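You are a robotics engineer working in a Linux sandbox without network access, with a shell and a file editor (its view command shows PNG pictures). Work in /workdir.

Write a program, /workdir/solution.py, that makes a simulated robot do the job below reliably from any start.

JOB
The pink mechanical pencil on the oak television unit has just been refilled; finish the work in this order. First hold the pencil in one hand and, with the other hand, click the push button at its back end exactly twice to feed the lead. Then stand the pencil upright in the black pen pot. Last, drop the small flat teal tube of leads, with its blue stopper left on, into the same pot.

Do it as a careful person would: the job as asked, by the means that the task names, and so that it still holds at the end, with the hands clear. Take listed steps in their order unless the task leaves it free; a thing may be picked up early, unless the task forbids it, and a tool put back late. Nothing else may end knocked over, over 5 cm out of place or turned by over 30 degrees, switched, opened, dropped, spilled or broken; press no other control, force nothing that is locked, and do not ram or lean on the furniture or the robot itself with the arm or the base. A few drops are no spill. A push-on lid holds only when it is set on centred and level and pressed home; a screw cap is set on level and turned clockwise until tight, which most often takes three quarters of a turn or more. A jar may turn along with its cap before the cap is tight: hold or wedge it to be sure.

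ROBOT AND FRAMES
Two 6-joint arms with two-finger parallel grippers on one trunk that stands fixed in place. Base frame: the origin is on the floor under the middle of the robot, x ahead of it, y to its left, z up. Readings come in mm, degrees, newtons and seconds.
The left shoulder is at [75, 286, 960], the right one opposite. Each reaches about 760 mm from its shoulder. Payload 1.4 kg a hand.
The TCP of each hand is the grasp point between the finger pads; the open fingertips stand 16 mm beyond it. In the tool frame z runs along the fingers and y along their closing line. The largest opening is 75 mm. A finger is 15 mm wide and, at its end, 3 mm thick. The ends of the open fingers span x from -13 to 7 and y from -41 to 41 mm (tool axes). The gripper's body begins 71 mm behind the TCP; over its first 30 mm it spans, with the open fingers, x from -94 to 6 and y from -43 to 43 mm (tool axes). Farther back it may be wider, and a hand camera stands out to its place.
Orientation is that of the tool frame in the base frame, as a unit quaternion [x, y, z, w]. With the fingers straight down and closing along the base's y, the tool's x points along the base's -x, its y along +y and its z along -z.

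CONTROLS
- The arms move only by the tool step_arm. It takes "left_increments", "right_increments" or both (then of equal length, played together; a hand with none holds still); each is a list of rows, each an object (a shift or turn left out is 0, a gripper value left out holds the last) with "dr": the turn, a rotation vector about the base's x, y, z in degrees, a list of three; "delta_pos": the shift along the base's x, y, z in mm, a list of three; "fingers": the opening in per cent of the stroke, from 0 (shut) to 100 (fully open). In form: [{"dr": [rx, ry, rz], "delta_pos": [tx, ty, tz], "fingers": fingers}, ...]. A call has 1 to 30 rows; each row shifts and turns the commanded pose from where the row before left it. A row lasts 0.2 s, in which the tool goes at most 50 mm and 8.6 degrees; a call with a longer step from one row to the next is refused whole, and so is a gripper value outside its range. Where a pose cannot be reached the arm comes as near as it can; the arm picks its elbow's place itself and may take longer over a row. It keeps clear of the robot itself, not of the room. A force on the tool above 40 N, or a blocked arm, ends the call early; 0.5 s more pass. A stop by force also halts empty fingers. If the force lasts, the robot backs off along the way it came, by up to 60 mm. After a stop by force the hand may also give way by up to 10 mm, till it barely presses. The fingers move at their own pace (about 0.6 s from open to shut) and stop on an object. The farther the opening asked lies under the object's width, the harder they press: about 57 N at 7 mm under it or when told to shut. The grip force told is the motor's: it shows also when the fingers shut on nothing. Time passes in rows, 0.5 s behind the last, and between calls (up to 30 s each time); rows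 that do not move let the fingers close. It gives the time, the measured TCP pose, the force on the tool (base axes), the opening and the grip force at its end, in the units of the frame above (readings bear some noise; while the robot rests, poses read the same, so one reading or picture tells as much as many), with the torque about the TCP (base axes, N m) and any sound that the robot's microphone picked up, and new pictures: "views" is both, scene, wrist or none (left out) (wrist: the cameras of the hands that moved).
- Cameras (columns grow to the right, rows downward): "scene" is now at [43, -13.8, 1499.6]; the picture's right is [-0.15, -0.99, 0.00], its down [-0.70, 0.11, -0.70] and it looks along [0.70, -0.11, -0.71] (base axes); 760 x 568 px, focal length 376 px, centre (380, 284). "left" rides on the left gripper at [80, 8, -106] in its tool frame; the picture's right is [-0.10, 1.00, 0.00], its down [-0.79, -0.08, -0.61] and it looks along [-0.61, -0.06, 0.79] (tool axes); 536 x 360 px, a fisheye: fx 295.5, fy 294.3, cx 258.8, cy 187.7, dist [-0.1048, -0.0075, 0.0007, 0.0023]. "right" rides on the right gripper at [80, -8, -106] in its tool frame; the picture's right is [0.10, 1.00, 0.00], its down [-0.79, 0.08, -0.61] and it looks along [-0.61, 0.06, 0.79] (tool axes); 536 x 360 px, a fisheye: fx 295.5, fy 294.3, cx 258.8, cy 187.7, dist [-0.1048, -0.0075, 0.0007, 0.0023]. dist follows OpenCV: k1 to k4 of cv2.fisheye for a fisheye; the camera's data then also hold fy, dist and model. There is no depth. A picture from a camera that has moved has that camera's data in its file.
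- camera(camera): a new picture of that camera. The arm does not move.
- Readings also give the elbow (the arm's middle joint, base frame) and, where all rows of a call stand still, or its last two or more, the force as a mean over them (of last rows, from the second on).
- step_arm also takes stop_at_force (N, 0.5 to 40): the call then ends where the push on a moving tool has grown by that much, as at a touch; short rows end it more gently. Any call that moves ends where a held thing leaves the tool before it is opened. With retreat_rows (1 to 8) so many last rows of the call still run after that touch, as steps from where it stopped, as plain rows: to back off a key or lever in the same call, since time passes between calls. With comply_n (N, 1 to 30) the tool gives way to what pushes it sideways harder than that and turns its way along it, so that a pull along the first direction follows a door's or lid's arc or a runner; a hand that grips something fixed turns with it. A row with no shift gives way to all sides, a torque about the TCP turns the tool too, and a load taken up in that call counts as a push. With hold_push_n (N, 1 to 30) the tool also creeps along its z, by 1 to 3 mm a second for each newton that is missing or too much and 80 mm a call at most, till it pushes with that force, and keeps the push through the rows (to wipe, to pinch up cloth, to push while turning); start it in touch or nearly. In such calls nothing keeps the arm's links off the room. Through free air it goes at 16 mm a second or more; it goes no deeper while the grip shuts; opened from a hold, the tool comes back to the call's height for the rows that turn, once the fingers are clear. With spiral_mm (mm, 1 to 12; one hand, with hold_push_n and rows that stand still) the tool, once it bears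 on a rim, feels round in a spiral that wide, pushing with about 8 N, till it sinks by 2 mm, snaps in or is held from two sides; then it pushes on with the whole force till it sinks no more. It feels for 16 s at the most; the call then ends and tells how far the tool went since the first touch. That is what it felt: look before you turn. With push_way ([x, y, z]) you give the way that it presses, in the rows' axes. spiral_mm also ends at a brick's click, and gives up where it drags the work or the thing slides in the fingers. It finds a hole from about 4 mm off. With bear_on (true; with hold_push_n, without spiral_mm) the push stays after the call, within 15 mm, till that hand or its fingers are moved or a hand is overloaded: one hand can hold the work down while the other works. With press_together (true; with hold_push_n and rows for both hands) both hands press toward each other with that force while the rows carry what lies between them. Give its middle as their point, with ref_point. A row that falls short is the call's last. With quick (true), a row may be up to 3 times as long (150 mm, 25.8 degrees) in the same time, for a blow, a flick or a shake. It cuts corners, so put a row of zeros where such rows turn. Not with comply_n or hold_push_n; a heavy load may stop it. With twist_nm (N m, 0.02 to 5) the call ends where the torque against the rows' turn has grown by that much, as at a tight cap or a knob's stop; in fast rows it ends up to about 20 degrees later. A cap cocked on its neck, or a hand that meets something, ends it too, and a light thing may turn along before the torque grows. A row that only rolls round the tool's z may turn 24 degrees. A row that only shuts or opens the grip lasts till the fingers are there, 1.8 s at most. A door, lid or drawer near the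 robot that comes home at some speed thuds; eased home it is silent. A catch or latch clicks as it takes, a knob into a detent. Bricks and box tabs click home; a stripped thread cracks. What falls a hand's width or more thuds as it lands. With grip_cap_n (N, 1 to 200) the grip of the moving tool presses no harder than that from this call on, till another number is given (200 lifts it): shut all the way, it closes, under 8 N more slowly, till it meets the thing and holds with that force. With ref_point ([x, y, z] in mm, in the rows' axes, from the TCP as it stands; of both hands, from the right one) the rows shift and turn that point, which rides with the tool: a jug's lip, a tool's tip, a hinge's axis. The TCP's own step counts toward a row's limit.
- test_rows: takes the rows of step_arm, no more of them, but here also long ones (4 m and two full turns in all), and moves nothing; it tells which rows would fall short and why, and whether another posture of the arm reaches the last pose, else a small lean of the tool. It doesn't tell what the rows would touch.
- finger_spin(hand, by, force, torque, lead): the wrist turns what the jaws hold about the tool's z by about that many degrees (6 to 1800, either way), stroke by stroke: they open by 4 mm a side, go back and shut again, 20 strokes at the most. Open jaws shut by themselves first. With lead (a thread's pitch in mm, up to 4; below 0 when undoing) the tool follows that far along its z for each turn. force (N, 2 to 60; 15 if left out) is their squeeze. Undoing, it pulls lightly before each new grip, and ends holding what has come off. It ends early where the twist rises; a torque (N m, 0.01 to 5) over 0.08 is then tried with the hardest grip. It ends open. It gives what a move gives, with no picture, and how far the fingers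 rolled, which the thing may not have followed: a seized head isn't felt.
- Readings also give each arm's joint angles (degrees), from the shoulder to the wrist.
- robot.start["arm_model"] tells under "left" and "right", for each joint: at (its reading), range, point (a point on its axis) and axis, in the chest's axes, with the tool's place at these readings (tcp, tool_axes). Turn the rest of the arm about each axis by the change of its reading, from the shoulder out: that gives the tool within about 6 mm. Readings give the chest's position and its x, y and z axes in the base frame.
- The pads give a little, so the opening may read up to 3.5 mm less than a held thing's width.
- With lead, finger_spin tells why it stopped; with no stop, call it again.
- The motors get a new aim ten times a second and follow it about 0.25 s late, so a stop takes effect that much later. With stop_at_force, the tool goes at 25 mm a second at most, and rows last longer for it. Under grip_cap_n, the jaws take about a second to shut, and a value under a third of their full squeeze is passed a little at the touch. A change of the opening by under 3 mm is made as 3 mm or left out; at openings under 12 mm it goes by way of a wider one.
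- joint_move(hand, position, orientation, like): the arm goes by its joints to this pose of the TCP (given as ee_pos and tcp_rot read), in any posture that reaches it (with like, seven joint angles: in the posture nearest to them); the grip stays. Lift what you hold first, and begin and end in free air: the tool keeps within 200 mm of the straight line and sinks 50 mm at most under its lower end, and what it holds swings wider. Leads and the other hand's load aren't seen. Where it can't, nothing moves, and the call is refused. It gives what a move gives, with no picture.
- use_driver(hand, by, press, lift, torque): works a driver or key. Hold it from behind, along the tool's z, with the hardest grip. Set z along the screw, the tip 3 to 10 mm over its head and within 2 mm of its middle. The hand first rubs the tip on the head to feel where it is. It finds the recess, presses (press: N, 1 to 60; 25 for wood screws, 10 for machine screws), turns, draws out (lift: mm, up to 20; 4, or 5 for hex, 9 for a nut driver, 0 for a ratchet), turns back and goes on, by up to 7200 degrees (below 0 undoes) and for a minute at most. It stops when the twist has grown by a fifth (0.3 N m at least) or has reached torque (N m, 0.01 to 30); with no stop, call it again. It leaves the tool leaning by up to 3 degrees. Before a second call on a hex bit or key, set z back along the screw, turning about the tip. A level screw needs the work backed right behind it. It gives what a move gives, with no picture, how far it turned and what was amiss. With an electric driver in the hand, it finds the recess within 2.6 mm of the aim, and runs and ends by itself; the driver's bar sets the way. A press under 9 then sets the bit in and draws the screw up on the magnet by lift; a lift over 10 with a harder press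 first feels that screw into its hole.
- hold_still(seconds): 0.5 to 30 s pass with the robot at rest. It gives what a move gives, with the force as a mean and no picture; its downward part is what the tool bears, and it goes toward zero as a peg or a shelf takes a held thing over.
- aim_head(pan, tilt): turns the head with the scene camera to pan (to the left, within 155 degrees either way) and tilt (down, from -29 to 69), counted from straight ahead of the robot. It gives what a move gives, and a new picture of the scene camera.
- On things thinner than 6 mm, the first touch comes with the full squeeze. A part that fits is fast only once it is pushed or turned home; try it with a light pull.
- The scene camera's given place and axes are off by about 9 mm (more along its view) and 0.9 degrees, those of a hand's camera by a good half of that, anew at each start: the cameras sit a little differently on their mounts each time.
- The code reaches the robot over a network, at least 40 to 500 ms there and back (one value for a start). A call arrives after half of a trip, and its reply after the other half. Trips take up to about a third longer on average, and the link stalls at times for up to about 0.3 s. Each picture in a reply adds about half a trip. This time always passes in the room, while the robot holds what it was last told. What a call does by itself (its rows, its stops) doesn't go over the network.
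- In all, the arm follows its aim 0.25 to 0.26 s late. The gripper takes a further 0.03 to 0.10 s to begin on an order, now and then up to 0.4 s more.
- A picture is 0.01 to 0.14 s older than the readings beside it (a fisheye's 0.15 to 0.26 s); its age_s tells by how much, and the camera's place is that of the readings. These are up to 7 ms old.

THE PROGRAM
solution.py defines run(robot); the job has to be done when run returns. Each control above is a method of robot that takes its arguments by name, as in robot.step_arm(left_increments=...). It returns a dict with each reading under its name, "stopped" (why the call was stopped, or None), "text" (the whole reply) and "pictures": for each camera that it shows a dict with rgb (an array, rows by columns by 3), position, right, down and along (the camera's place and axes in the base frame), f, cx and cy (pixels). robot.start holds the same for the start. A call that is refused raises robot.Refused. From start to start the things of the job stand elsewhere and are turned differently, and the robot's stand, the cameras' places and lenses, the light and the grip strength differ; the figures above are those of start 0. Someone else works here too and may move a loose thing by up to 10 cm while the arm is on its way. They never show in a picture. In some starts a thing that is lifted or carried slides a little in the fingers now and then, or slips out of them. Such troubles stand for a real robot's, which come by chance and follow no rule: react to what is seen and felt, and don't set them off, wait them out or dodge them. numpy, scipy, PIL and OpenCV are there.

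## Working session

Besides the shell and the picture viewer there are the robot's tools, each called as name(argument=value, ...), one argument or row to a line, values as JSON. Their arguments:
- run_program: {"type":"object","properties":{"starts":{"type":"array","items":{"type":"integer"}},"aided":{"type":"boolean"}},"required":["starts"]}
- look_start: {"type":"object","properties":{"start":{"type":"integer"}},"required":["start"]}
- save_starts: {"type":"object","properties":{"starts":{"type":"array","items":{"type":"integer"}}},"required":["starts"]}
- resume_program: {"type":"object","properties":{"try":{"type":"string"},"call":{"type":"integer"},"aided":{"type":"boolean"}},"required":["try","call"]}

Start 0 reads:
time_s: 0.0
left_ee_pos: [264.0, 70.9, 1000.1]
left_tcp_rot: [0.002, 1.0, -0.002, 0.003]
left_contact_force: [-0.8, -0.4, -0.2]
left_wrist_torque: [0.02, 0.02, 0.02]
left_finger_gap: 75.0
left_grasp_force: 0.1
left_joint angles: [42.8, 14.3, 0.0, 83.8, 81.5, 90.1, 42.5]
left_elbow: [122.0, 242.0, 1215.9]
right_ee_pos: [244.8, -482.3, 1002.8]
right_tcp_rot: [0.002, 1.0, -0.006, -0.003]
right_contact_force: [-0.1, -0.4, -0.2]
right_wrist_torque: [-0.01, -0.01, 0.02]
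right_finger_gap: 75.0
right_grasp_force: 0.1
right_joint angles: [-38.2, 4.4, 0.0, 94.8, 80.5, 90.7, -37.8]
right_elbow: [92.1, -325.0, 1223.0]
chest position: [-0.0, -0.1, 959.9]
chest axes: [[1.0, -0.0002, 0.0], [0.0002, 1.0, 0.0], [0.0, 0.0, 1.0]]
head pan, tilt: [-8.8, 45.3]
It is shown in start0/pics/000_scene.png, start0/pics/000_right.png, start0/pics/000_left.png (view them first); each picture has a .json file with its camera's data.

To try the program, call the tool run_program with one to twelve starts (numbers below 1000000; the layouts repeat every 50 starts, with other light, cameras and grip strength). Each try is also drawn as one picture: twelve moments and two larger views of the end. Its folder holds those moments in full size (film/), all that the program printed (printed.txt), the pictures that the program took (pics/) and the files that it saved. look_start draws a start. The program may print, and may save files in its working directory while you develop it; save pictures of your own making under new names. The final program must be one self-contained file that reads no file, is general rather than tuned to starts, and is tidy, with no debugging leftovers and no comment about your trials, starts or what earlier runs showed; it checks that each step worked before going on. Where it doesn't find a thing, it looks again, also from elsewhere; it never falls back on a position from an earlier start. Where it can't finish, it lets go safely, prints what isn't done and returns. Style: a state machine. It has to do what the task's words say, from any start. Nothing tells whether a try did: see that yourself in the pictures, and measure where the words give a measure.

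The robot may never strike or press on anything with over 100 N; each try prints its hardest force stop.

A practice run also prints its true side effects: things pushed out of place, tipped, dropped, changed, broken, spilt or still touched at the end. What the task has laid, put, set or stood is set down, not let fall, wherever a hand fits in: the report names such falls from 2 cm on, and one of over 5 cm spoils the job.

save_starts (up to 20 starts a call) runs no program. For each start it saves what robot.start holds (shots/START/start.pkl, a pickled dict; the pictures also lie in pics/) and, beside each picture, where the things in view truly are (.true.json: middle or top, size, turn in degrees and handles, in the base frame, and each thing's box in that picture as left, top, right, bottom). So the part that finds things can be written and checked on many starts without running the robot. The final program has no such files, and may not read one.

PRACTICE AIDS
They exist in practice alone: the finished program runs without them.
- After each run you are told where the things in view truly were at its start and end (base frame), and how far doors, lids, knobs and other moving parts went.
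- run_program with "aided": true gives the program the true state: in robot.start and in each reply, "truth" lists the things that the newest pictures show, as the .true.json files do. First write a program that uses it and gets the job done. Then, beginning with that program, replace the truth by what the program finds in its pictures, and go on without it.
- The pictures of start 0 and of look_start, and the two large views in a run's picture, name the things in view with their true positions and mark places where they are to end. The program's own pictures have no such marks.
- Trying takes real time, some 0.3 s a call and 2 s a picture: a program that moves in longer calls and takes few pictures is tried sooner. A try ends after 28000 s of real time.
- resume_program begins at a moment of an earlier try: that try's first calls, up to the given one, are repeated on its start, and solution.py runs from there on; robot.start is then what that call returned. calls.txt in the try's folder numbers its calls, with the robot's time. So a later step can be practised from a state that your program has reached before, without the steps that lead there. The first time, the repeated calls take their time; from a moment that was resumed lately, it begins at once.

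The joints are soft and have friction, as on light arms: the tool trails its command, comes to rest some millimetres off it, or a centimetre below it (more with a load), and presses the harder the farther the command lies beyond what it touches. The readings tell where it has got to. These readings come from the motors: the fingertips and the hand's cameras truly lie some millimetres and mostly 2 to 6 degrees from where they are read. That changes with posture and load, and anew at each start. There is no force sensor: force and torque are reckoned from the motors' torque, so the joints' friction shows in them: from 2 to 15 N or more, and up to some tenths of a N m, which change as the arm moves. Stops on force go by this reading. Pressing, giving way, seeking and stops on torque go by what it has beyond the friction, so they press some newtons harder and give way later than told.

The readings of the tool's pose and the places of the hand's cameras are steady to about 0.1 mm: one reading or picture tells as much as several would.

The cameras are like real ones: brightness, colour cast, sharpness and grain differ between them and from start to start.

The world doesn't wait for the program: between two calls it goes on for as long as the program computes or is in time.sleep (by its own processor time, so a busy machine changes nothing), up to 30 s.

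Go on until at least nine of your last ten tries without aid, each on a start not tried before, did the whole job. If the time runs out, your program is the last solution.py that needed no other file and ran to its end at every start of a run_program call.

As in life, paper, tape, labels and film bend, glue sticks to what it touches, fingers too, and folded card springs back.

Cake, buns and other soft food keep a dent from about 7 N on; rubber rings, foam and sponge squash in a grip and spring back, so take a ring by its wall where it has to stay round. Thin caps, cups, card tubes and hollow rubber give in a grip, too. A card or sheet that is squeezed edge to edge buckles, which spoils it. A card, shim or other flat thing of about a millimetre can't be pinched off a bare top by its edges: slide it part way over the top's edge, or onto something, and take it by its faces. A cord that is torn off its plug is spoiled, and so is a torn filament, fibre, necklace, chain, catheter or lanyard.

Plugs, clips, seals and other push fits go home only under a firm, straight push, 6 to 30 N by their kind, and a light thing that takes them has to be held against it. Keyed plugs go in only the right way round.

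```bash
cd /workdir; ls -laR . | head -50; cat start0/pics/*.json; nproc; free -g; python3 -c "import cv2, numpy, scipy; print(cv2.__version__, numpy.__version__, scipy.__version__)"; pip list 2>/dev/null
```

```text
.:
total 16
drwxr-xr-x  4 agent agent 4096 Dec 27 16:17 .
drwxr-xr-x 22 root  root  4096 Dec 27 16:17 ..
drwxr-xr-x  2 agent agent 4096 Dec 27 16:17 pics
drwxr-xr-x  3 agent agent 4096 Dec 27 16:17 start0

./pics:
total 8
drwxr-xr-x 2 agent agent 4096 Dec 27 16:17 .
drwxr-xr-x 4 agent agent 4096 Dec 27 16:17 ..

./start0:
total 12
drwxr-xr-x 3 agent agent 4096 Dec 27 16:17 .
drwxr-xr-x 4 agent agent 4096 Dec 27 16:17 ..
drwxr-xr-x 2 agent agent 4096 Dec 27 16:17 pics

./start0/pics:
total 892
drwxr-xr-x 2 agent agent   4096 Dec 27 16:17 .
drwxr-xr-x 3 agent agent   4096 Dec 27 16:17 ..
-rw-r--r-- 1 agent agent    273 Jan  1  1970 000_left.json
-rw-r--r-- 1 agent agent 214751 Jan  1  1970 000_left.png
-rw-r--r-- 1 agent agent    275 Jan  1  1970 000_right.json
-rw-r--r-- 1 agent agent 212636 Jan  1  1970 000_right.png
-rw-r--r-- 1 agent agent    196 Jan  1  1970 000_scene.json
-rw-r--r-- 1 agent agent 460572 Jan  1  1970 000_scene.png
{"position": [183.2, 79.9, 1105.7], "right": [0.1016, 0.9948, -0.0016], "down": [0.7823, -0.0788, 0.618], "along": [0.6146, -0.0641, -0.7862], "f": 295.5, "cx": 258.8, "cy": 187.7, "fy": 294.3, "dist": [-0.1048, -0.0075, 0.0007, 0.0023], "model": "fisheye", "age_s": 0.231}{"position": [165.5, -488.4, 1108.7], "right": [-0.0924, 0.9956, -0.0111], "down": [0.7897, 0.0801, 0.6082], "along": [0.6065, 0.0474, -0.7937], "f": 295.5, "cx": 258.8, "cy": 187.7, "fy": 294.3, "dist": [-0.1048, -0.0075, 0.0007, 0.0023], "model": "fisheye", "age_s": 0.244}{"position": [43.0, -13.8, 1499.6], "right": [-0.1538, -0.9881, 0.0], "down": [-0.7021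, 0.1093, -0.7037], "along": [0.6953, -0.1082, -0.7105], "f": 376.2, "cx": 380.0, "cy": 284.0, "age_s": 0.054}2
               total        used        free      shared  buff/cache   available
Mem:               3           0           3           0           0           3
Swap:              0           0           0
4.12.0 2.3.5 1.16.1
```

View /workdir/start0/pics/000_scene.png

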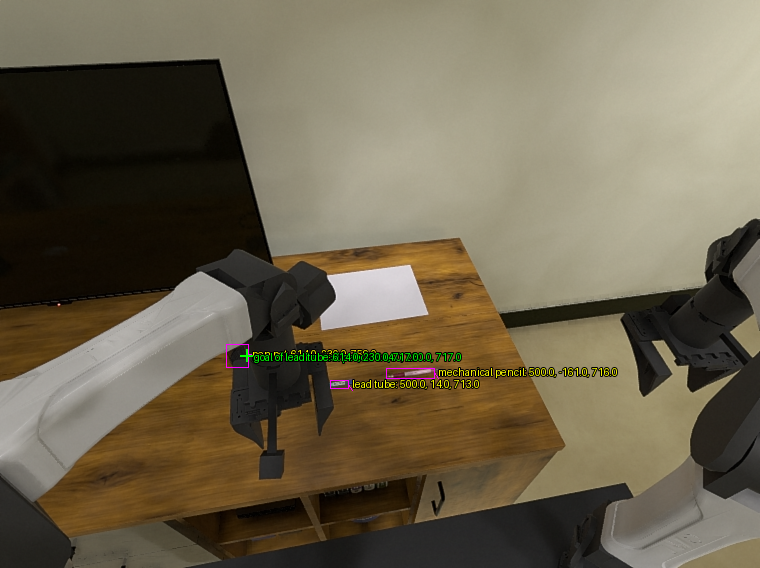

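View /workdir/start0/pics/000_right.png

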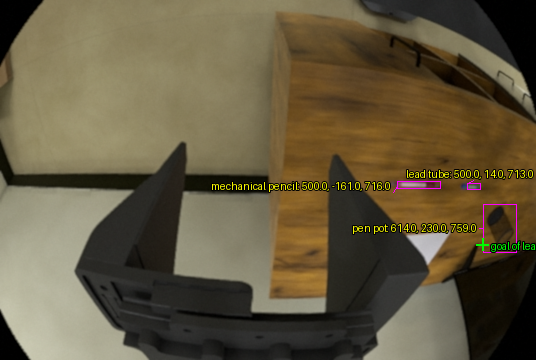

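View /workdir/start0/pics/000_left.png

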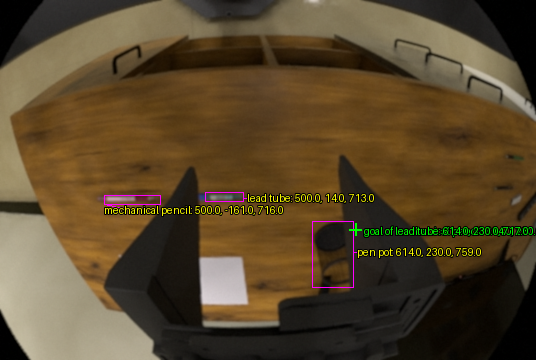

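save_starts(
  starts=[0,1,2,3,4,5,6,7,8,9,10,11,12,13,14,15,16,17,18,19],
)

```text
shots/0: start.pkl, pics/000_scene.true.json, pics/000_right.true.json, pics/000_left.true.json
shots/1: start.pkl, pics/000_scene.true.json, pics/000_right.true.json, pics/000_left.true.json
shots/2: start.pkl, pics/000_scene.true.json, pics/000_right.true.json, pics/000_left.true.json
shots/3: start.pkl, pics/000_scene.true.json, pics/000_right.true.json, pics/000_left.true.json
shots/4: start.pkl, pics/000_scene.true.json, pics/000_right.true.json, pics/000_left.true.json
shots/5: start.pkl, pics/000_scene.true.json, pics/000_right.true.json, pics/000_left.true.json
shots/6: start.pkl, pics/000_scene.true.json, pics/000_right.true.json, pics/000_left.true.json
shots/7: start.pkl, pics/000_scene.true.json, pics/000_right.true.json, pics/000_left.true.json
shots/8: start.pkl, pics/000_scene.true.json, pics/000_right.true.json, pics/000_left.true.json
shots/9: start.pkl, pics/000_scene.true.json, pics/000_right.true.json, pics/000_left.true.json
shots/10: start.pkl, pics/000_scene.true.json, pics/000_right.true.json, pics/000_left.true.json
shots/11: start.pkl, pics/000_scene.true.json, pics/000_right.true.json, pics/000_left.true.json
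shots/12: start.pkl, pics/000_scene.true.json, pics/000_right.true.json, pics/000_left.true.json
shots/13: start.pkl, pics/000_scene.true.json, pics/000_right.true.json, pics/000_left.true.json
shots/14: start.pkl, pics/000_scene.true.json, pics/000_right.true.json, pics/000_left.true.json
shots/15: start.pkl, pics/000_scene.true.json, pics/000_right.true.json, pics/000_left.true.json
shots/16: start.pkl, pics/000_scene.true.json, pics/000_right.true.json, pics/000_left.true.json
shots/17: start.pkl, pics/000_scene.true.json, pics/000_right.true.json, pics/000_left.true.json
shots/18: start.pkl, pics/000_scene.true.json, pics/000_right.true.json, pics/000_left.true.json
shots/19: start.pkl, pics/000_scene.true.json, pics/000_right.true.json, pics/000_left.true.json
```

look_start(
  start=1,
)

```text
time_s: 0.0
left_ee_pos: [293.3, 157.8, 998.7]
left_tcp_rot: [0.003, 1.0, -0.001, -0.003]
left_contact_force: [-1.0, -0.2, 0.0]
left_wrist_torque: [-0.05, -0.03, 0.01]
left_finger_gap: 75.0
left_grasp_force: 0.0
left_joint angles: [27.0, 8.9, 0.0, 90.8, 80.5, 89.7, 26.8]
left_elbow: [113.9, 272.1, 1221.0]
right_ee_pos: [308.4, -124.9, 999.6]
right_tcp_rot: [-0.002, 1.0, 0.003, 0.0]
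right_contact_force: [0.4, -0.1, 0.6]
right_wrist_torque: [0.01, -0.02, -0.02]
right_finger_gap: 75.0
right_grasp_force: 0.0
right_joint angles: [30.8, 15.2, 0.0, 82.8, 81.7, 89.6, 30.6]
right_elbow: [137.0, -254.0, 1215.2]
chest position: [-0.1, -0.0, 960.0]
chest axes: [[1.0, -0.0002, 0.0], [0.0002, 1.0, 0.0], [0.0, 0.0, 1.0]]
head pan, tilt: [-6.4, 59.0]
pictures: runs/002_start1/pics/000_scene.png, runs/002_start1/pics/000_right.png, runs/002_start1/pics/000_left.png
```

save_starts(
  starts=[20,21,22,23,24,25,26,27,28,29,30,31,32,33,34,35,36,37,38,39],
)

```text
shots/20: start.pkl, pics/000_scene.true.json, pics/000_right.true.json, pics/000_left.true.json
shots/21: start.pkl, pics/000_scene.true.json, pics/000_right.true.json, pics/000_left.true.json
shots/22: start.pkl, pics/000_scene.true.json, pics/000_right.true.json, pics/000_left.true.json
shots/23: start.pkl, pics/000_scene.true.json, pics/000_right.true.json, pics/000_left.true.json
shots/24: start.pkl, pics/000_scene.true.json, pics/000_right.true.json, pics/000_left.true.json
shots/25: start.pkl, pics/000_scene.true.json, pics/000_right.true.json, pics/000_left.true.json
shots/26: start.pkl, pics/000_scene.true.json, pics/000_right.true.json, pics/000_left.true.json
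shots/27: start.pkl, pics/000_scene.true.json, pics/000_right.true.json, pics/000_left.true.json
shots/28: start.pkl, pics/000_scene.true.json, pics/000_right.true.json, pics/000_left.true.json
shots/29: start.pkl, pics/000_scene.true.json, pics/000_right.true.json, pics/000_left.true.json
shots/30: start.pkl, pics/000_scene.true.json, pics/000_right.true.json, pics/000_left.true.json
shots/31: start.pkl, pics/000_scene.true.json, pics/000_right.true.json, pics/000_left.true.json
shots/32: start.pkl, pics/000_scene.true.json, pics/000_right.true.json, pics/000_left.true.json
shots/33: start.pkl, pics/000_scene.true.json, pics/000_right.true.json, pics/000_left.true.json
shots/34: start.pkl, pics/000_scene.true.json, pics/000_right.true.json, pics/000_left.true.json
shots/35: start.pkl, pics/000_scene.true.json, pics/000_right.true.json, pics/000_left.true.json
shots/36: start.pkl, pics/000_scene.true.json, pics/000_right.true.json, pics/000_left.true.json
shots/37: start.pkl, pics/000_scene.true.json, pics/000_right.true.json, pics/000_left.true.json
shots/38: start.pkl, pics/000_scene.true.json, pics/000_right.true.json, pics/000_left.true.json
shots/39: start.pkl, pics/000_scene.true.json, pics/000_right.true.json, pics/000_left.true.json
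```

```bash
cd /workdir; ls shots/0 shots/0/pics; cat shots/0/pics/*.true.json; python3 -c "
import pickle
d=pickle.load(open('shots/0/start.pkl','rb'))
for k,v in d.items():
    if k=='pictures':
        for c,p in v.items():
            print(c,{a:(b if a!='rgb' else b.shape) for a,b in p.items()})
    else: print(k,':',v)
"
```

```text
shots/0:
pics
start.pkl

shots/0/pics:
000_left.json
000_left.png
000_left.true.json
000_right.json
000_right.png
000_right.true.json
000_scene.json
000_scene.png
000_scene.true.json
{"time_s": 0.0, "things": [{"name": "mechanical pencil", "centre": [500.0, -161.0, 716.0], "size": [13.0, 11.0, 122.0], "yaw": 0.0, "tilt": 90, "foot_top_z": [708.0, 723.0], "box": [104, 195, 160, 204]}, {"name": "pen pot", "centre": [614.0, 230.0, 759.0], "size": [80.0, 80.0, 98.0], "yaw": -87.0, "tilt": 0, "foot_top_z": [710.0, 808.0], "box": [312, 221, 353, 287]}, {"name": "lead tube", "centre": [500.0, 14.0, 713.0], "size": [12.0, 6.0, 71.0], "yaw": 0.0, "tilt": 90, "foot_top_z": [710.0, 716.0], "box": [205, 192, 243, 201]}]}{"time_s": 0.0, "things": [{"name": "mechanical pencil", "centre": [500.0, -161.0, 716.0], "size": [13.0, 11.0, 122.0], "yaw": 0.0, "tilt": 90, "foot_top_z": [708.0, 723.0], "box": [397, 181, 440, 188]}, {"name": "pen pot", "centre": [614.0, 230.0, 759.0], "size": [80.0, 80.0, 98.0], "yaw": -87.0, "tilt": 0, "foot_top_z": [710.0, 808.0], "box": [483, 204, 516, 252]}, {"name": "lead tube", "centre": [500.0, 14.0, 713.0], "size": [12.0, 6.0, 71.0], "yaw": 0.0, "tilt": 90, "foot_top_z": [710.0, 716.0], "box": [467, 183, 480, 189]}]}{"time_s": 0.0, "things": [{"name": "mechanical pencil", "centre": [500.0, -161.0, 716.0], "size": [13.0, 11.0, 122.0], "yaw": 0.0, "tilt": 90, "foot_top_z": [708.0, 723.0], "box": [386, 368, 434, 378]}, {"name":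 "pen pot", "centre": [614.0, 230.0, 759.0], "size": [80.0, 80.0, 98.0], "yaw": -87.0, "tilt": 0, "foot_top_z": [710.0, 808.0], "box": [226, 344, 248, 367]}, {"name": "lead tube", "centre": [500.0, 14.0, 713.0], "size": [12.0, 6.0, 71.0], "yaw": 0.0, "tilt": 90, "foot_top_z": [710.0, 716.0], "box": [330, 380, 348, 388]}]}stopped : None
text : time_s: 0.0
left_ee_pos: [264.0, 70.9, 1000.1]
left_tcp_rot: [0.002, 1.0, -0.002, 0.003]
left_contact_force: [-0.8, -0.4, -0.2]
left_wrist_torque: [0.02, 0.02, 0.02]
left_finger_gap: 75.0
left_grasp_force: 0.1
left_joint angles: [42.8, 14.3, 0.0, 83.8, 81.5, 90.1, 42.5]
left_elbow: [122.0, 242.0, 1215.9]
right_ee_pos: [244.8, -482.3, 1002.8]
right_tcp_rot: [0.002, 1.0, -0.006, -0.003]
right_contact_force: [-0.1, -0.4, -0.2]
right_wrist_torque: [-0.01, -0.01, 0.02]
right_finger_gap: 75.0
right_grasp_force: 0.1
right_joint angles: [-38.2, 4.4, 0.0, 94.8, 80.5, 90.7, -37.8]
right_elbow: [92.1, -325.0, 1223.0]
chest position: [-0.0, -0.1, 959.9]
chest axes: [[1.0, -0.0002, 0.0], [0.0002, 1.0, 0.0], [0.0, 0.0, 1.0]]
head pan, tilt: [-8.8, 45.3]
time_s : 0.0
left_ee_pos : [264.0, 70.9, 1000.1]
left_tcp_rot : [0.002, 1.0, -0.002, 0.003]
left_contact_force : [-0.8, -0.4, -0.2]
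left_wrist_torque : [0.02, 0.02, 0.02]
left_finger_gap : 75.0
left_grasp_force : 0.1
left_joint angles : [42.8, 14.3, 0.0, 83.8, 81.5, 90.1, 42.5]
left_elbow : [122.0, 242.0, 1215.9]
right_ee_pos : [244.8, -482.3, 1002.8]
right_tcp_rot : [0.002, 1.0, -0.006, -0.003]
right_contact_force : [-0.1, -0.4, -0.2]
right_wrist_torque : [-0.01, -0.01, 0.02]
right_finger_gap : 75.0
right_grasp_force : 0.1
right_joint angles : [-38.2, 4.4, 0.0, 94.8, 80.5, 90.7, -37.8]
right_elbow : [92.1, -325.0, 1223.0]
chest position : [-0.0, -0.1, 959.9]
chest axes : [[1.0, -0.0002, 0.0], [0.0002, 1.0, 0.0], [0.0, 0.0, 1.0]]
head pan, tilt : [-8.8, 45.3]
scene {'position': array([  43. ,  -13.8, 1499.6]), 'right': array([-0.1538, -0.9881,  0.    ]), 'down': array([-0.7021,  0.1093, -0.7037]), 'along': array([ 0.6953, -0.1082, -0.7105]), 'f': 376.2, 'cx': 380.0, 'cy': 284.0, 'age_s': 0.054, 'rgb': (568, 760, 3)}
right {'position': array([ 165.5, -488.4, 1108.7]), 'right': array([-0.0924,  0.9956, -0.0111]), 'down': array([0.7897, 0.0801, 0.6082]), 'along': array([ 0.6065,  0.0474, -0.7937]), 'f': 295.5, 'cx': 258.8, 'cy': 187.7, 'fy': 294.3, 'dist': array([-0.1048, -0.0075,  0.0007,  0.0023]), 'model': 'fisheye', 'age_s': 0.244, 'rgb': (360, 536, 3)}
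left {'position': array([ 183.2,   79.9, 1105.7]), 'right': array([ 0.1016,  0.9948, -0.0016]), 'down': array([ 0.7823, -0.0788,  0.618 ]), 'along': array([ 0.6146, -0.0641, -0.7862]), 'f': 295.5, 'cx': 258.8, 'cy': 187.7, 'fy': 294.3, 'dist': array([-0.1048, -0.0075,  0.0007,  0.0023]), 'model': 'fisheye', 'age_s': 0.231, 'rgb': (360, 536, 3)}
arm_model : {'left': {'at': [42.81, 14.26, 0.0, 83.85, 81.54, 90.12, 42.53], 'range': [[-148.0, 173.0], [-88.0, 118.0], [0.0, 0.0], [2.0, 175.0], [-88.0, 88.0], [2.0, 178.0], [-118.0, 118.0]], 'point': [[60.0, 300.0, -40.9], [74.7, 286.4, 0.0], [74.7, 286.4, 0.0], [122.4, 242.2, 255.9], [306.5, 71.6, 280.7], [335.8, 44.5, 207.0], [307.1, 71.2, 171.4]], 'axis': [[0.0, 0.0, -1.0], [0.6796, 0.7336, 0.0], [0.0, 0.0, 0.0], [0.6796, 0.7336, 0.0], [0.6796, 0.7336, 0.0], [0.7336, -0.6796, 0.0062], [-0.0059, 0.0027, 1.0]], 'slides': [False, False, False, False, False, False, False], 'tcp': [263.8, 71.1, 40.2], 'tool_axes': [[-1.0, 0.005, -0.0059], [0.005, 1.0, -0.0027], [0.0059, -0.0027, -1.0]]}, 'right': {'at': [-38.15, 4.44, 0.0, 94.83, 80.54, 90.71, -37.82], 'range': [[-148.0, 173.0], [-88.0, 118.0], [0.0, 0.0], [2.0, 175.0], [-88.0, 88.0], [2.0, 178.0], [-118.0, 118.0]], 'point': [[60.0, -300.0, -40.9], [75.7, -312.3, 0.0], [75.7, -312.3, 0.0], [91.8, -325.0, 263.2], [289.6, -480.3, 283.0], [320.8, -504.9, 209.1], [289.6, -480.9, 173.7]], 'axis': [[0.0, 0.0, 1.0], [0.6177, 0.7864, 0.0], [0.0, 0.0, 0.0], [0.6177, 0.7864, 0.0], [0.6177, 0.7864, 0.0], [-0.7864, 0.6177, -0.0033], [-0.005, -0.0118, -0.9999]], 'slides': [False, False, False, False, False, False, False], 'tcp': [244.9, -482.2, 42.9], 'tool_axes': [[-1.0, 0.0059, 0.0049], [0.0058, 0.9999, -0.0118], [-0.005, -0.0118, -0.9999]]}}
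```

View /workdir/runs/002_start1/pics/000_scene.png

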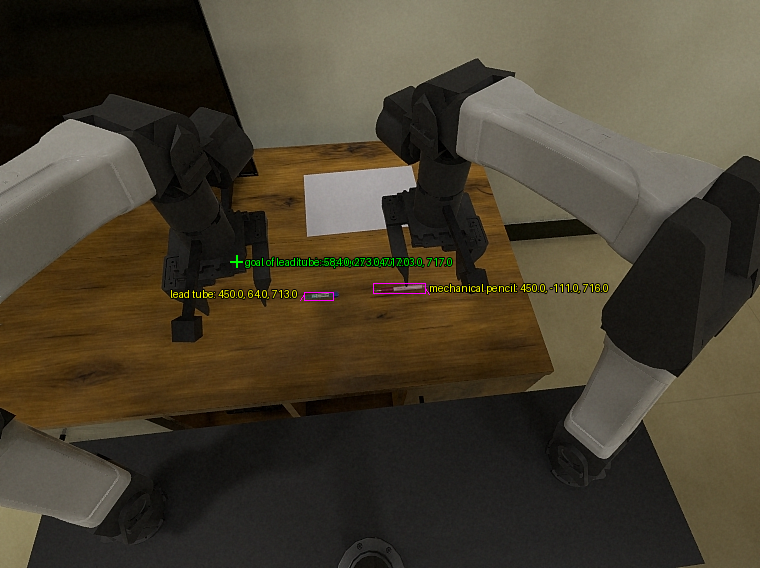

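save_starts(
  starts=[40,41,42,43,44,45,46,47,48,49],
)

```text
shots/40: start.pkl, pics/000_scene.true.json, pics/000_right.true.json, pics/000_left.true.json
shots/41: start.pkl, pics/000_scene.true.json, pics/000_right.true.json, pics/000_left.true.json
shots/42: start.pkl, pics/000_scene.true.json, pics/000_right.true.json, pics/000_left.true.json
shots/43: start.pkl, pics/000_scene.true.json, pics/000_right.true.json, pics/000_left.true.json
shots/44: start.pkl, pics/000_scene.true.json, pics/000_right.true.json, pics/000_left.true.json
shots/45: start.pkl, pics/000_scene.true.json, pics/000_right.true.json, pics/000_left.true.json
shots/46: start.pkl, pics/000_scene.true.json, pics/000_right.true.json, pics/000_left.true.json
shots/47: start.pkl, pics/000_scene.true.json, pics/000_right.true.json, pics/000_left.true.json
shots/48: start.pkl, pics/000_scene.true.json, pics/000_right.true.json, pics/000_left.true.json
shots/49: start.pkl, pics/000_scene.true.json, pics/000_right.true.json, pics/000_left.true.json
```

```bash
cd /workdir; cat > tab.py <<'E'
import json,glob,pickle
for s in range(50):
    T={}
    try:
        for c in ['scene','left','right']:
            for t in json.load(open(f'shots/{s}/pics/000_{c}.true.json'))['things']:
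                T.setdefault(t['name'],t)
    except Exception as e: print(s,e); continue
    d=pickle.load(open(f'shots/{s}/start.pkl','rb'))
    print(s,' | '.join(f"{n[:6]} {[int(v) for v in t['centre']]} y{t['yaw']:.0f} t{t['tilt']} s{[int(v) for v in t['size']]}" for n,t in sorted(T.items())), [int(v) for v in d['left_ee_pos']],[int(v) for v in d['right_ee_pos']],d['chest position'][2], d['pictures']['scene']['position'])
E
python3 tab.py
```

```text
0 lead t [500, 14, 713] y0 t90 s[12, 6, 71] | mechan [500, -161, 716] y0 t90 s[13, 11, 122] | pen po [614, 230, 759] y-87 t0 s[80, 80, 98] [264, 70, 1000] [244, -482, 1002] 959.9 [  43.   -13.8 1499.6]
1 lead t [450, 64, 713] y0 t90 s[12, 6, 71] | lead t [450, 30, 713] y0 t90 s[12, 6, 11] | mechan [450, -111, 716] y0 t90 s[13, 11, 122] | pen po [584, 273, 759] y-78 t0 s[80, 80, 98] [293, 157, 998] [308, -124, 999] 960.0 [  27.9   -8.3 1479.7]
2 lead t [500, 64, 713] y0 t90 s[12, 6, 71] | mechan [500, -111, 716] y0 t90 s[13, 11, 122] | pen po [576, 231, 759] y84 t0 s[80, 80, 98] [309, 126, 999] [308, -125, 999] 959.9 [  28.8   -4.1 1480.3]
3 lead t [500, 64, 713] y0 t90 s[12, 6, 71] | mechan [500, -111, 716] y0 t90 s[13, 11, 122] | pen po [602, 270, 759] y-168 t0 s[80, 80, 98] [254, 93, 999] [294, -154, 999] 960.1 [  39.8  -12.3 1494.3]
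4 lead t [550, 114, 713] y0 t90 s[12, 6, 71] | mechan [550, -61, 716] y0 t90 s[13, 11, 122] | pen po [682, 286, 759] y52 t0 s[80, 80, 98] [282, 177, 999] [298, -142, 999] 960.1 [  44.    21.6 1503.8]
5 lead t [500, 65, 713] y0 t90 s[12, 6, 71] | lead t [500, 30, 713] y0 t90 s[12, 6, 11] | mechan [500, -111, 716] y0 t90 s[13, 11, 122] | pen po [563, 200, 759] y-148 t0 s[80, 80, 98] [310, 119, 1000] [252, -469, 997] 959.9 [  31.2   17.9 1484.9]
6 lead t [550, 64, 713] y0 t90 s[12, 6, 71] | mechan [550, -111, 716] y0 t90 s[13, 11, 122] | pen po [637, 151, 759] y-175 t0 s[80, 80, 98] [305, 135, 999] [293, -156, 999] 960.1 [  28.4  -19.2 1482.3]
7 lead t [500, 64, 713] y0 t90 s[12, 6, 71] | mechan [500, -111, 716] y0 t90 s[13, 11, 122] | pen po [594, 281, 759] y-171 t0 s[80, 80, 98] [298, 146, 999] [303, -154, 1026] 960.0 [  33.8   12.5 1486.7]
8 lead t [550, 64, 713] y0 t90 s[12, 6, 71] | mechan [550, -111, 716] y0 t90 s[13, 11, 122] | pen po [639, 108, 759] y123 t0 s[80, 80, 98] [248, 111, 1027] [306, -131, 999] 960.0 [  47.6   -4.3 1505.9]
9 lead t [500, 64, 713] y0 t90 s[12, 6, 71] | mechan [500, -111, 716] y0 t90 s[13, 11, 122] | pen po [601, 265, 759] y91 t0 s[80, 80, 98] [260, 84, 1020] [291, -161, 1030] 960.1 [  19.5  -13.5 1473. ]
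10 lead t [500, 114, 713] y0 t90 s[12, 6, 71] | mechan [500, -61, 716] y0 t90 s[13, 11, 122] | pen po [560, 256, 759] y44 t0 s[80, 80, 98] [298, 152, 999] [270, -450, 1020] 960.0 [  32.3    8.4 1484.4]
11 lead t [500, 14, 713] y0 t90 s[12, 6, 71] | mechan [500, -161, 716] y0 t90 s[13, 11, 122] | pen po [638, 212, 759] y-140 t0 s[80, 80, 98] [256, 90, 1030] [244, -483, 1001] 959.9 [  22.6    5.9 1474.7]
12 lead t [500, 114, 713] y0 t90 s[12, 6, 71] | mechan [500, -61, 716] y0 t90 s[13, 11, 122] | pen po [604, 278, 759] y-4 t0 s[80, 80, 98] [306, 128, 999] [306, -131, 999] 959.8 [  31.3   20.7 1485.9]
13 lead t [450, 114, 713] y0 t90 s[12, 6, 71] | lead t [450, 80, 713] y0 t90 s[12, 6, 11] | mechan [450, -61, 716] y0 t90 s[13, 11, 122] | pen po [513, 303, 759] y22 t0 s[80, 80, 98] [294, 155, 999] [274, -444, 996] 960.0 [  42.8   -9.3 1498.4]
14 lead t [500, 64, 713] y0 t90 s[12, 6, 71] | mechan [500, -111, 716] y0 t90 s[13, 11, 122] | pen po [595, 171, 759] y-76 t0 s[80, 80, 98] [302, 138, 999] [288, -167, 1025] 960.0 [  41.9  -24.2 1501.4]
15 lead t [450, 64, 713] y0 t90 s[12, 6, 71] | lead t [450, 30, 713] y0 t90 s[12, 6, 11] | mechan [450, -111, 716] y0 t90 s[13, 11, 122] | pen po [570, 195, 759] y-76 t0 s[80, 80, 98] [307, 125, 999] [296, -152, 999] 960.0 [  28.    -1.7 1479.4]
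16 lead t [500, 64, 713] y0 t90 s[12, 6, 71] | mechan [500, -111, 716] y0 t90 s[13, 11, 122] | pen po [624, 244, 759] y-65 t0 s[80, 80, 98] [309, 121, 1000] [299, -144, 999] 960.0 [  40.2  -22.8 1498. ]
17 lead t [550, 14, 713] y0 t90 s[12, 6, 71] | mechan [550, -161, 716] y0 t90 s[13, 11, 122] | pen po [601, 105, 759] y-2 t0 s[80, 80, 98] [263, 67, 1000] [236, -490, 997] 960.0 [  34.5  -21.  1489.7]
18 lead t [500, 64, 713] y0 t90 s[12, 6, 71] | mechan [500, -111, 716] y0 t90 s[13, 11, 122] | pen po [573, 266, 759] y40 t0 s[80, 80, 98] [293, 156, 999] [259, -463, 1029] 959.9 [  41.8    2.6 1496.1]
19 lead t [550, 115, 713] y0 t90 s[12, 6, 71] | mechan [550, -61, 716] y0 t90 s[13, 11, 122] | pen po [645, 209, 759] y137 t0 s[80, 80, 98] [296, 156, 999] [266, -455, 996] 960.0 [  25.5   27.3 1482. ]
20 lead t [550, 114, 713] y0 t90 s[12, 6, 71] | mechan [550, -61, 716] y0 t90 s[13, 11, 122] | pen po [682, 339, 759] y-122 t0 s[80, 80, 98] [305, 135, 999] [273, -443, 996] 959.8 [  39.7   17.1 1495.4]
21 lead t [500, 14, 713] y0 t90 s[12, 6, 71] | mechan [500, -161, 716] y0 t90 s[13, 11, 122] | pen po [619, 160, 759] y-30 t0 s[80, 80, 98] [307, 122, 1000] [237, -484, 1029] 960.0 [2.5900e+01 1.0000e-01 1.4774e+03]
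22 lead t [500, 114, 713] y0 t90 s[12, 6, 71] | mechan [500, -61, 716] y0 t90 s[13, 11, 122] | pen po [657, 284, 759] y32 t0 s[80, 80, 98] [308, 124, 999] [307, -127, 999] 960.3 [  24.4   -3.7 1476.2]
23 lead t [550, 64, 713] y0 t90 s[12, 6, 71] | mechan [550, -111, 716] y0 t90 s[13, 11, 122] | pen po [651, 250, 759] y-129 t0 s[80, 80, 98] [259, 86, 999] [289, -163, 999] 959.9 [  37.    23.  1493.5]
24 lead t [500, 64, 713] y0 t90 s[12, 6, 71] | mechan [500, -111, 716] y0 t90 s[13, 11, 122] | pen po [585, 112, 759] y-44 t0 s[80, 80, 98] [311, 119, 998] [295, -152, 999] 960.0 [  34.    13.1 1487.1]
25 lead t [500, 64, 713] y0 t90 s[12, 6, 71] | mechan [500, -111, 716] y0 t90 s[13, 11, 122] | pen po [578, 215, 759] y-71 t0 s[80, 80, 98] [299, 140, 998] [288, -168, 1021] 960.0 [  29.4   -6.8 1481.1]
26 lead t [500, 64, 713] y0 t90 s[12, 6, 71] | mechan [500, -111, 716] y0 t90 s[13, 11, 122] | pen po [625, 171, 759] y9 t0 s[80, 80, 98] [302, 139, 999] [300, -142, 999] 960.0 [  21.7   -5.9 1474. ]
27 lead t [450, 114, 713] y0 t90 s[12, 6, 71] | lead t [450, 80, 713] y0 t90 s[12, 6, 11] | mechan [450, -61, 716] y0 t90 s[13, 11, 122] | pen po [493, 247, 759] y127 t0 s[80, 80, 98] [298, 149, 999] [270, -449, 996] 960.0 [  14.    -7.8 1468.2]
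28 lead t [500, 114, 713] y0 t90 s[12, 6, 71] | mechan [500, -61, 716] y0 t90 s[13, 11, 122] | pen po [633, 241, 759] y93 t0 s[80, 80, 98] [233, 141, 1034] [299, -145, 999] 960.2 [  30.8    5.6 1482.4]
29 lead t [500, 64, 713] y0 t90 s[12, 6, 71] | mechan [500, -111, 716] y0 t90 s[13, 11, 122] | pen po [558, 205, 759] y155 t0 s[80, 80, 98] [307, 125, 1000] [307, -130, 999] 960.0 [  25.6    8.4 1477.6]
30 lead t [500, 115, 713] y0 t90 s[12, 6, 71] | mechan [500, -61, 716] y0 t90 s[13, 11, 122] | pen po [528, 231, 759] y89 t0 s[80, 80, 98] [287, 168, 999] [255, -93, 999] 959.9 [  34.9   19.6 1489.8]
31 lead t [550, 14, 713] y0 t90 s[12, 6, 71] | mechan [550, -161, 716] y0 t90 s[13, 11, 122] | pen po [619, 155, 759] y80 t0 s[80, 80, 98] [255, 92, 999] [283, -175, 999] 960.1 [  40.1  -13.  1494.9]
32 lead t [450, 64, 713] y0 t90 s[12, 6, 71] | lead t [450, 30, 713] y0 t90 s[12, 6, 11] | mechan [450, -111, 716] y0 t90 s[13, 11, 122] | pen po [606, 157, 759] y-101 t0 s[80, 80, 98] [306, 132, 999] [300, -142, 999] 960.0 [  38.5    7.  1491.7]
33 lead t [550, 64, 713] y0 t90 s[12, 6, 71] | mechan [550, -111, 716] y0 t90 s[13, 11, 122] | pen po [659, 100, 759] y-116 t0 s[80, 80, 98] [257, 89, 999] [284, -173, 999] 960.0 [  29.3   -7.8 1481.1]
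34 lead t [550, 14, 713] y0 t90 s[12, 6, 71] | mechan [550, -161, 716] y0 t90 s[13, 11, 122] | pen po [685, 235, 759] y90 t0 s[80, 80, 98] [309, 122, 1000] [303, -148, 1002] 960.0 [  42.8  -18.5 1500.4]
35 lead t [500, 114, 713] y0 t90 s[12, 6, 71] | mechan [500, -61, 716] y0 t90 s[13, 11, 122] | pen po [596, 160, 759] y-97 t0 s[80, 80, 98] [302, 138, 999] [305, -125, 998] 959.9 [  37.9   10.2 1491.5]
36 lead t [450, 14, 713] y0 t90 s[12, 6, 71] | lead t [450, -20, 713] y0 t90 s[12, 6, 11] | mechan [450, -161, 716] y0 t90 s[13, 11, 122] | pen po [512, 204, 759] y91 t0 s[80, 80, 98] [263, 67, 1000] [300, -143, 999] 959.9 [  30.7   20.1 1485. ]
37 lead t [450, 114, 713] y0 t90 s[12, 6, 71] | mechan [450, -61, 716] y0 t90 s[13, 11, 122] | pen po [477, 275, 759] y41 t0 s[80, 80, 98] [296, 155, 999] [304, -134, 999] 960.0 [  18.9    6.5 1471.8]
38 lead t [450, 64, 713] y0 t90 s[12, 6, 71] | lead t [450, 30, 713] y0 t90 s[12, 6, 11] | mechan [450, -111, 716] y0 t90 s[13, 11, 122] | pen po [547, 177, 759] y-67 t0 s[80, 80, 98] [309, 124, 999] [287, -169, 1032] 960.1 [  20.9   15.3 1474.5]
39 lead t [550, 115, 713] y0 t90 s[12, 6, 71] | mechan [550, -61, 716] y0 t90 s[13, 11, 122] | pen po [619, 314, 759] y-61 t0 s[80, 80, 98] [291, 164, 999] [274, -446, 997] 960.0 [  43.6   27.8 1506.2]
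40 lead t [550, 64, 713] y0 t90 s[12, 6, 71] | lead t [550, 30, 713] y0 t90 s[12, 6, 11] | mechan [550, -111, 716] y0 t90 s[13, 11, 122] | pen po [703, 214, 759] y170 t0 s[80, 80, 98] [311, 119, 999] [294, -155, 999] 959.8 [  45.7   12.6 1503.9]
41 lead t [500, 64, 713] y0 t90 s[12, 6, 71] | mechan [500, -111, 716] y0 t90 s[13, 11, 122] | pen po [519, 189, 759] y-169 t0 s[80, 80, 98] [255, 93, 999] [308, -126, 999] 960.0 [  28.5   25.6 1484.4]
42 lead t [450, 64, 713] y0 t90 s[12, 6, 71] | lead t [450, 30, 713] y0 t90 s[12, 6, 11] | mechan [450, -111, 716] y0 t90 s[13, 11, 122] | pen po [577, 178, 759] y40 t0 s[80, 80, 98] [304, 134, 1000] [295, -155, 999] 960.0 [  22.5  -18.4 1476.5]
43 lead t [500, 14, 713] y0 t90 s[12, 6, 71] | mechan [500, -161, 716] y0 t90 s[13, 11, 122] | pen po [582, 191, 759] y54 t0 s[80, 80, 98] [257, 87, 998] [295, -154, 999] 960.0 [  41.    13.4 1496.4]
44 lead t [550, 114, 713] y0 t90 s[12, 6, 71] | mechan [550, -61, 716] y0 t90 s[13, 11, 122] | pen po [592, 266, 759] y45 t0 s[80, 80, 98] [287, 171, 999] [270, -450, 996] 959.9 [  43.6   -9.7 1499.6]
45 lead t [550, 14, 713] y0 t90 s[12, 6, 71] | mechan [550, -161, 716] y0 t90 s[13, 11, 122] | pen po [675, 215, 759] y-5 t0 s[80, 80, 98] [257, 94, 999] [284, -173, 1027] 960.0 [  25.8  -14.8 1478.7]
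46 lead t [500, 64, 713] y0 t90 s[12, 6, 71] | mechan [500, -111, 716] y0 t90 s[13, 11, 122] | pen po [580, 166, 759] y111 t0 s[80, 80, 98] [257, 93, 999] [306, -131, 999] 960.0 [  41.7   -6.4 1496.1]
47 lead t [550, 14, 713] y0 t90 s[12, 6, 71] | mechan [550, -161, 716] y0 t90 s[13, 11, 122] | pen po [640, 236, 759] y33 t0 s[80, 80, 98] [266, 65, 999] [288, -165, 998] 960.1 [  13.1  -16.3 1468.8]
48 lead t [500, 64, 713] y0 t90 s[12, 6, 71] | mechan [500, -111, 716] y0 t90 s[13, 11, 122] | pen po [647, 171, 759] y23 t0 s[80, 80, 98] [310, 121, 999] [300, -142, 999] 959.8 [  27.5    5.  1479.1]
49 lead t [500, 64, 713] y0 t90 s[12, 6, 71] | mechan [500, -111, 716] y0 t90 s[13, 11, 122] | pen po [518, 244, 759] y153 t0 s[80, 80, 98] [293, 156, 999] [301, -152, 1002] 960.1 [  15.7   -7.8 1469.4]
```

```bash
cd /workdir; mkdir -p v; cat > mont.py <<'E'
import pickle,cv2,numpy as np,sys
def load(s): return pickle.load(open(f'shots/{s}/start.pkl','rb'))
for k,ss in enumerate([range(2,8),range(8,14)]):
    ims=[load(s)['pictures']['scene']['rgb'] for s in ss]
    m=np.vstack([np.hstack(ims[:2]),np.hstack(ims[2:4]),np.hstack(ims[4:6])])
    cv2.imwrite(f'v/m{k}.png',m[...,::-1])
E
python3 mont.py; cat shots/1/pics/*.true.json
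```

```text
{"time_s": 0.0, "things": [{"name": "mechanical pencil", "centre": [450.0, -111.0, 716.0], "size": [13.0, 11.0, 122.0], "yaw": 0.0, "tilt": 90, "foot_top_z": [708.0, 723.0], "box": [83, 152, 135, 162]}, {"name": "pen pot", "centre": [584.0, 273.0, 759.0], "size": [80.0, 80.0, 98.0], "yaw": -78.0, "tilt": 0, "foot_top_z": [710.0, 808.0], "box": [298, 191, 334, 261]}, {"name": "lead tube", "centre": [450.0, 64.0, 713.0], "size": [12.0, 6.0, 71.0], "yaw": 0.0, "tilt": 90, "foot_top_z": [710.0, 716.0], "box": [184, 146, 224, 154]}, {"name": "lead tube cap", "centre": [450.0, 30.0, 713.0], "size": [12.0, 6.0, 11.0], "yaw": 0.0, "tilt": 90, "foot_top_z": [710.0, 716.0], "box": [177, 147, 185, 155]}]}{"time_s": 0.0, "things": [{"name": "mechanical pencil", "centre": [450.0, -111.0, 716.0], "size": [13.0, 11.0, 122.0], "yaw": 0.0, "tilt": 90, "foot_top_z": [708.0, 723.0], "box": [223, 136, 304, 150]}, {"name": "pen pot", "centre": [584.0, 273.0, 759.0], "size": [80.0, 80.0, 98.0], "yaw": -78.0, "tilt": 0, "foot_top_z": [710.0, 808.0], "box": [411, 206, 460, 265]}, {"name": "lead tube", "centre": [450.0, 64.0, 713.0], "size": [12.0, 6.0, 71.0], "yaw": 0.0, "tilt": 90, "foot_top_z": [710.0, 716.0], "box": [361, 153, 387, 162]}, {"name": "lead tube cap", "centre": [450.0, 30.0, 713.0], "size": [12.0, 6.0, 11.0], "yaw": 0.0, "tilt": 90, "foot_top_z": [710.0, 716.0], "box": [347, 150, 356, 159]}]}{"time_s": 0.0, "things": [{"name": "mechanical pencil", "centre": [450.0, -111.0, 716.0], "size": [13.0, 11.0, 122.0], "yaw": 0.0, "tilt": 90, "foot_top_z": [708.0, 723.0], "box": [373, 283, 425, 293]}, {"name": "pen pot", "centre": [584.0, 273.0, 759.0], "size": [80.0, 80.0, 98.0], "yaw": -78.0, "tilt": 0, "foot_top_z": [710.0, 808.0]}, {"name": "lead tube", "centre": [450.0,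 64.0, 713.0], "size": [12.0, 6.0, 71.0], "yaw": 0.0, "tilt": 90, "foot_top_z": [710.0, 716.0], "box": [304, 292, 333, 300]}, {"name": "lead tube cap", "centre": [450.0, 30.0, 713.0], "size": [12.0, 6.0, 11.0], "yaw": 0.0, "tilt": 90, "foot_top_z": [710.0, 716.0]}]}
```

View /workdir/v/m0.png

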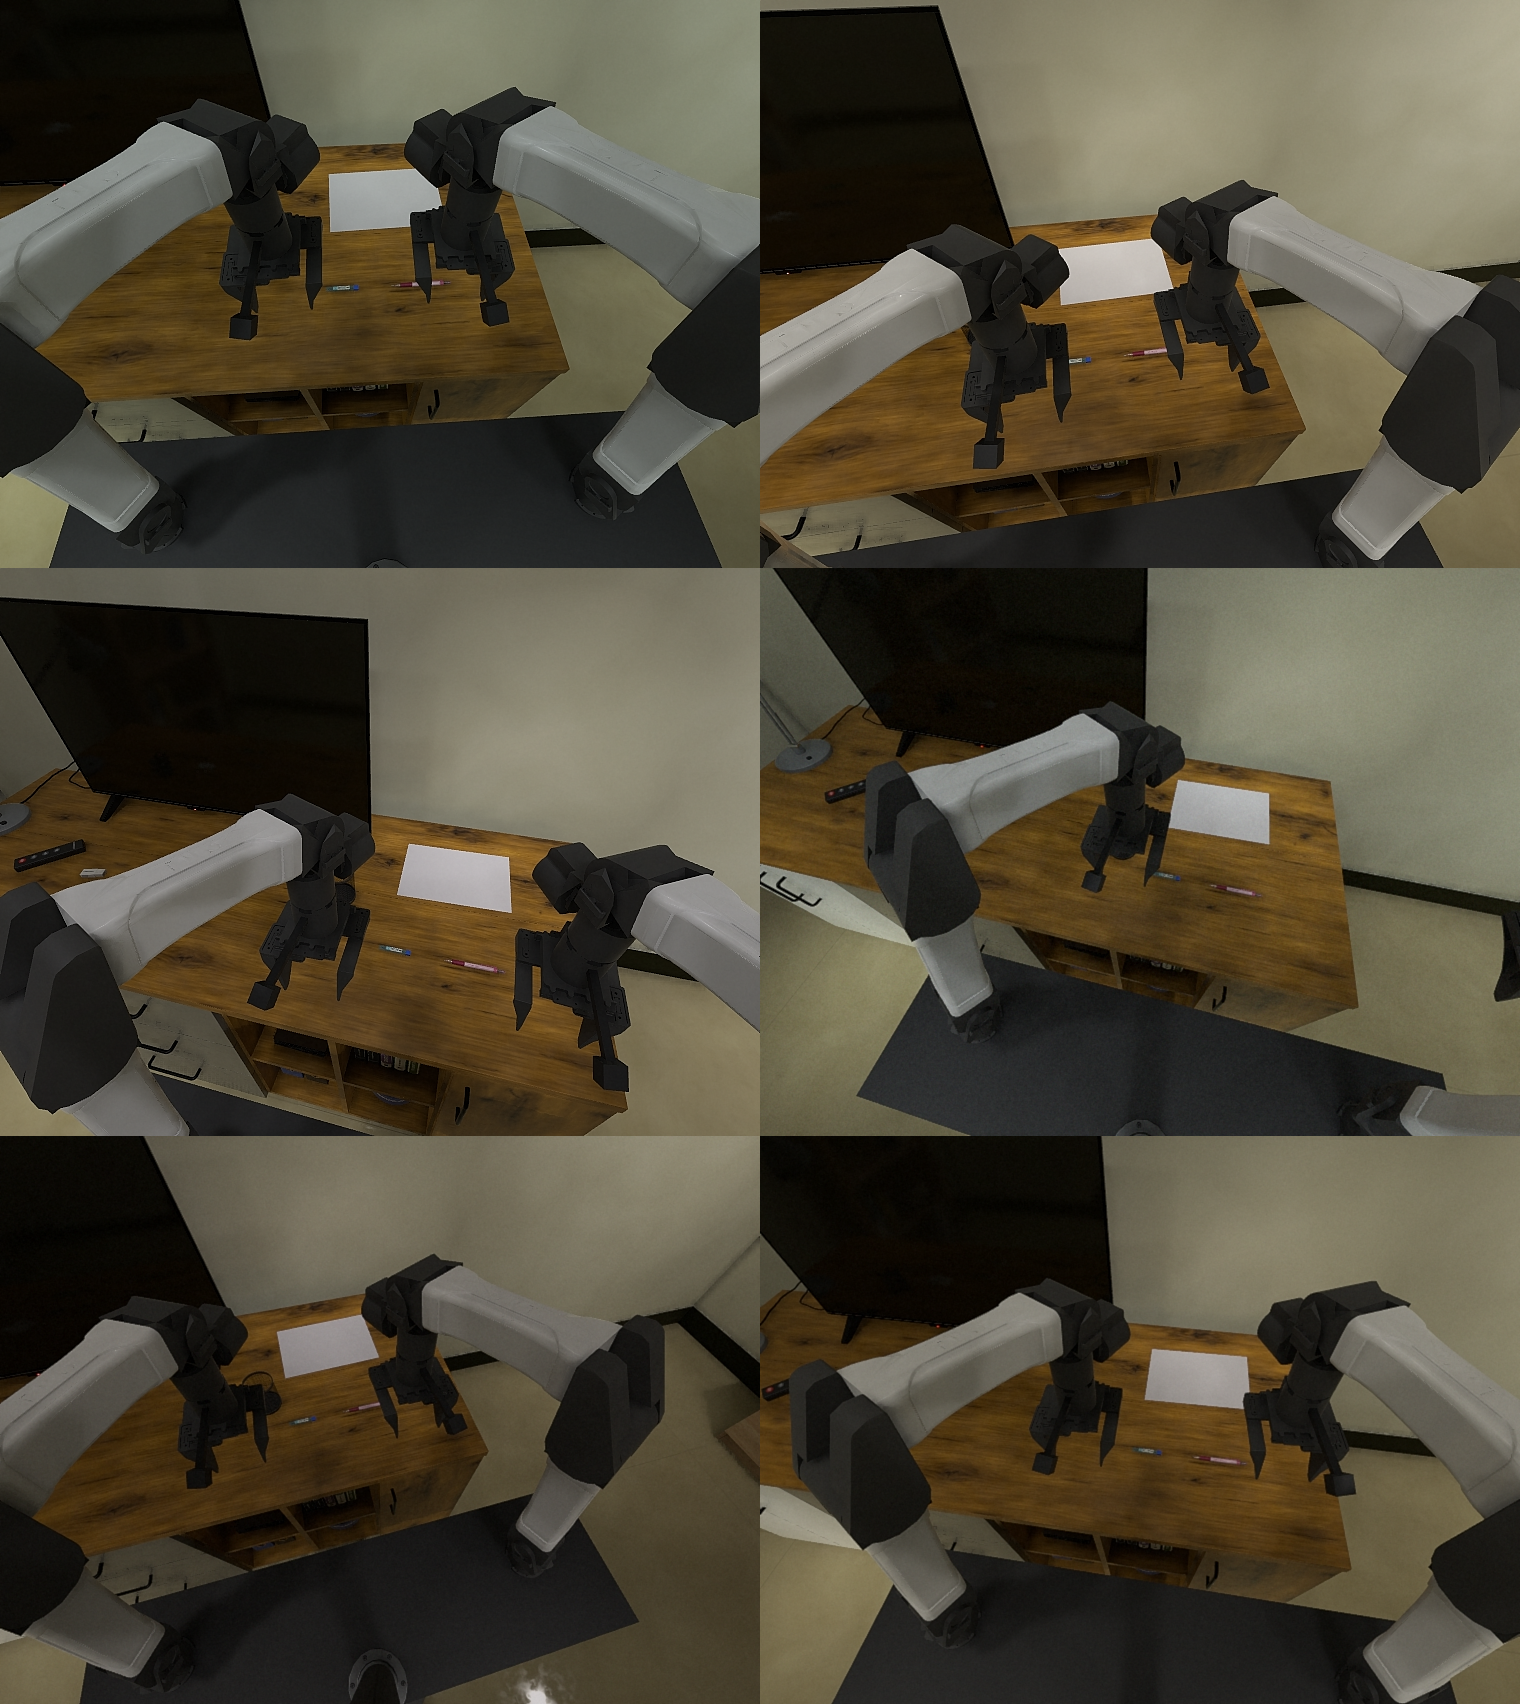

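```bash
cd /workdir; cat > crop.py <<'E'
import pickle,cv2,numpy as np,sys,json
def load(s): return pickle.load(open(f'shots/{s}/start.pkl','rb'))
rows=[]
for s in [1,2,4,7,13,15]:
    d=load(s); r=[]
    for cam,name,w,h in [('right','mechanical pencil',60,30),('left','lead tube',40,30),('left','pen pot',60,60)]:
        T={t['name']:t for t in json.load(open(f'shots/{s}/pics/000_{cam}.true.json'))['things']}
        im=d['pictures'][cam]['rgb']
        if name in T and 'box' in T[name]:
            b=T[name]['box']; c=((b[0]+b[2])/2,(b[1]+b[3])/2)
            p=cv2.getRectSubPix(im,(2*w,2*h),c)
        else: p=np.zeros((2*h,2*w,3),np.uint8)
        k=300/(2*h)
        r.append(cv2.resize(p,(int(2*w*k),300),interpolation=cv2.INTER_CUBIC))
    rows.append(np.hstack(r))
cv2.imwrite('v/c.png',np.clip(np.vstack(rows)[...,::-1]*1.5,0,255).astype(np.uint8))
E
python3 crop.py
```

```text
(no output)
```

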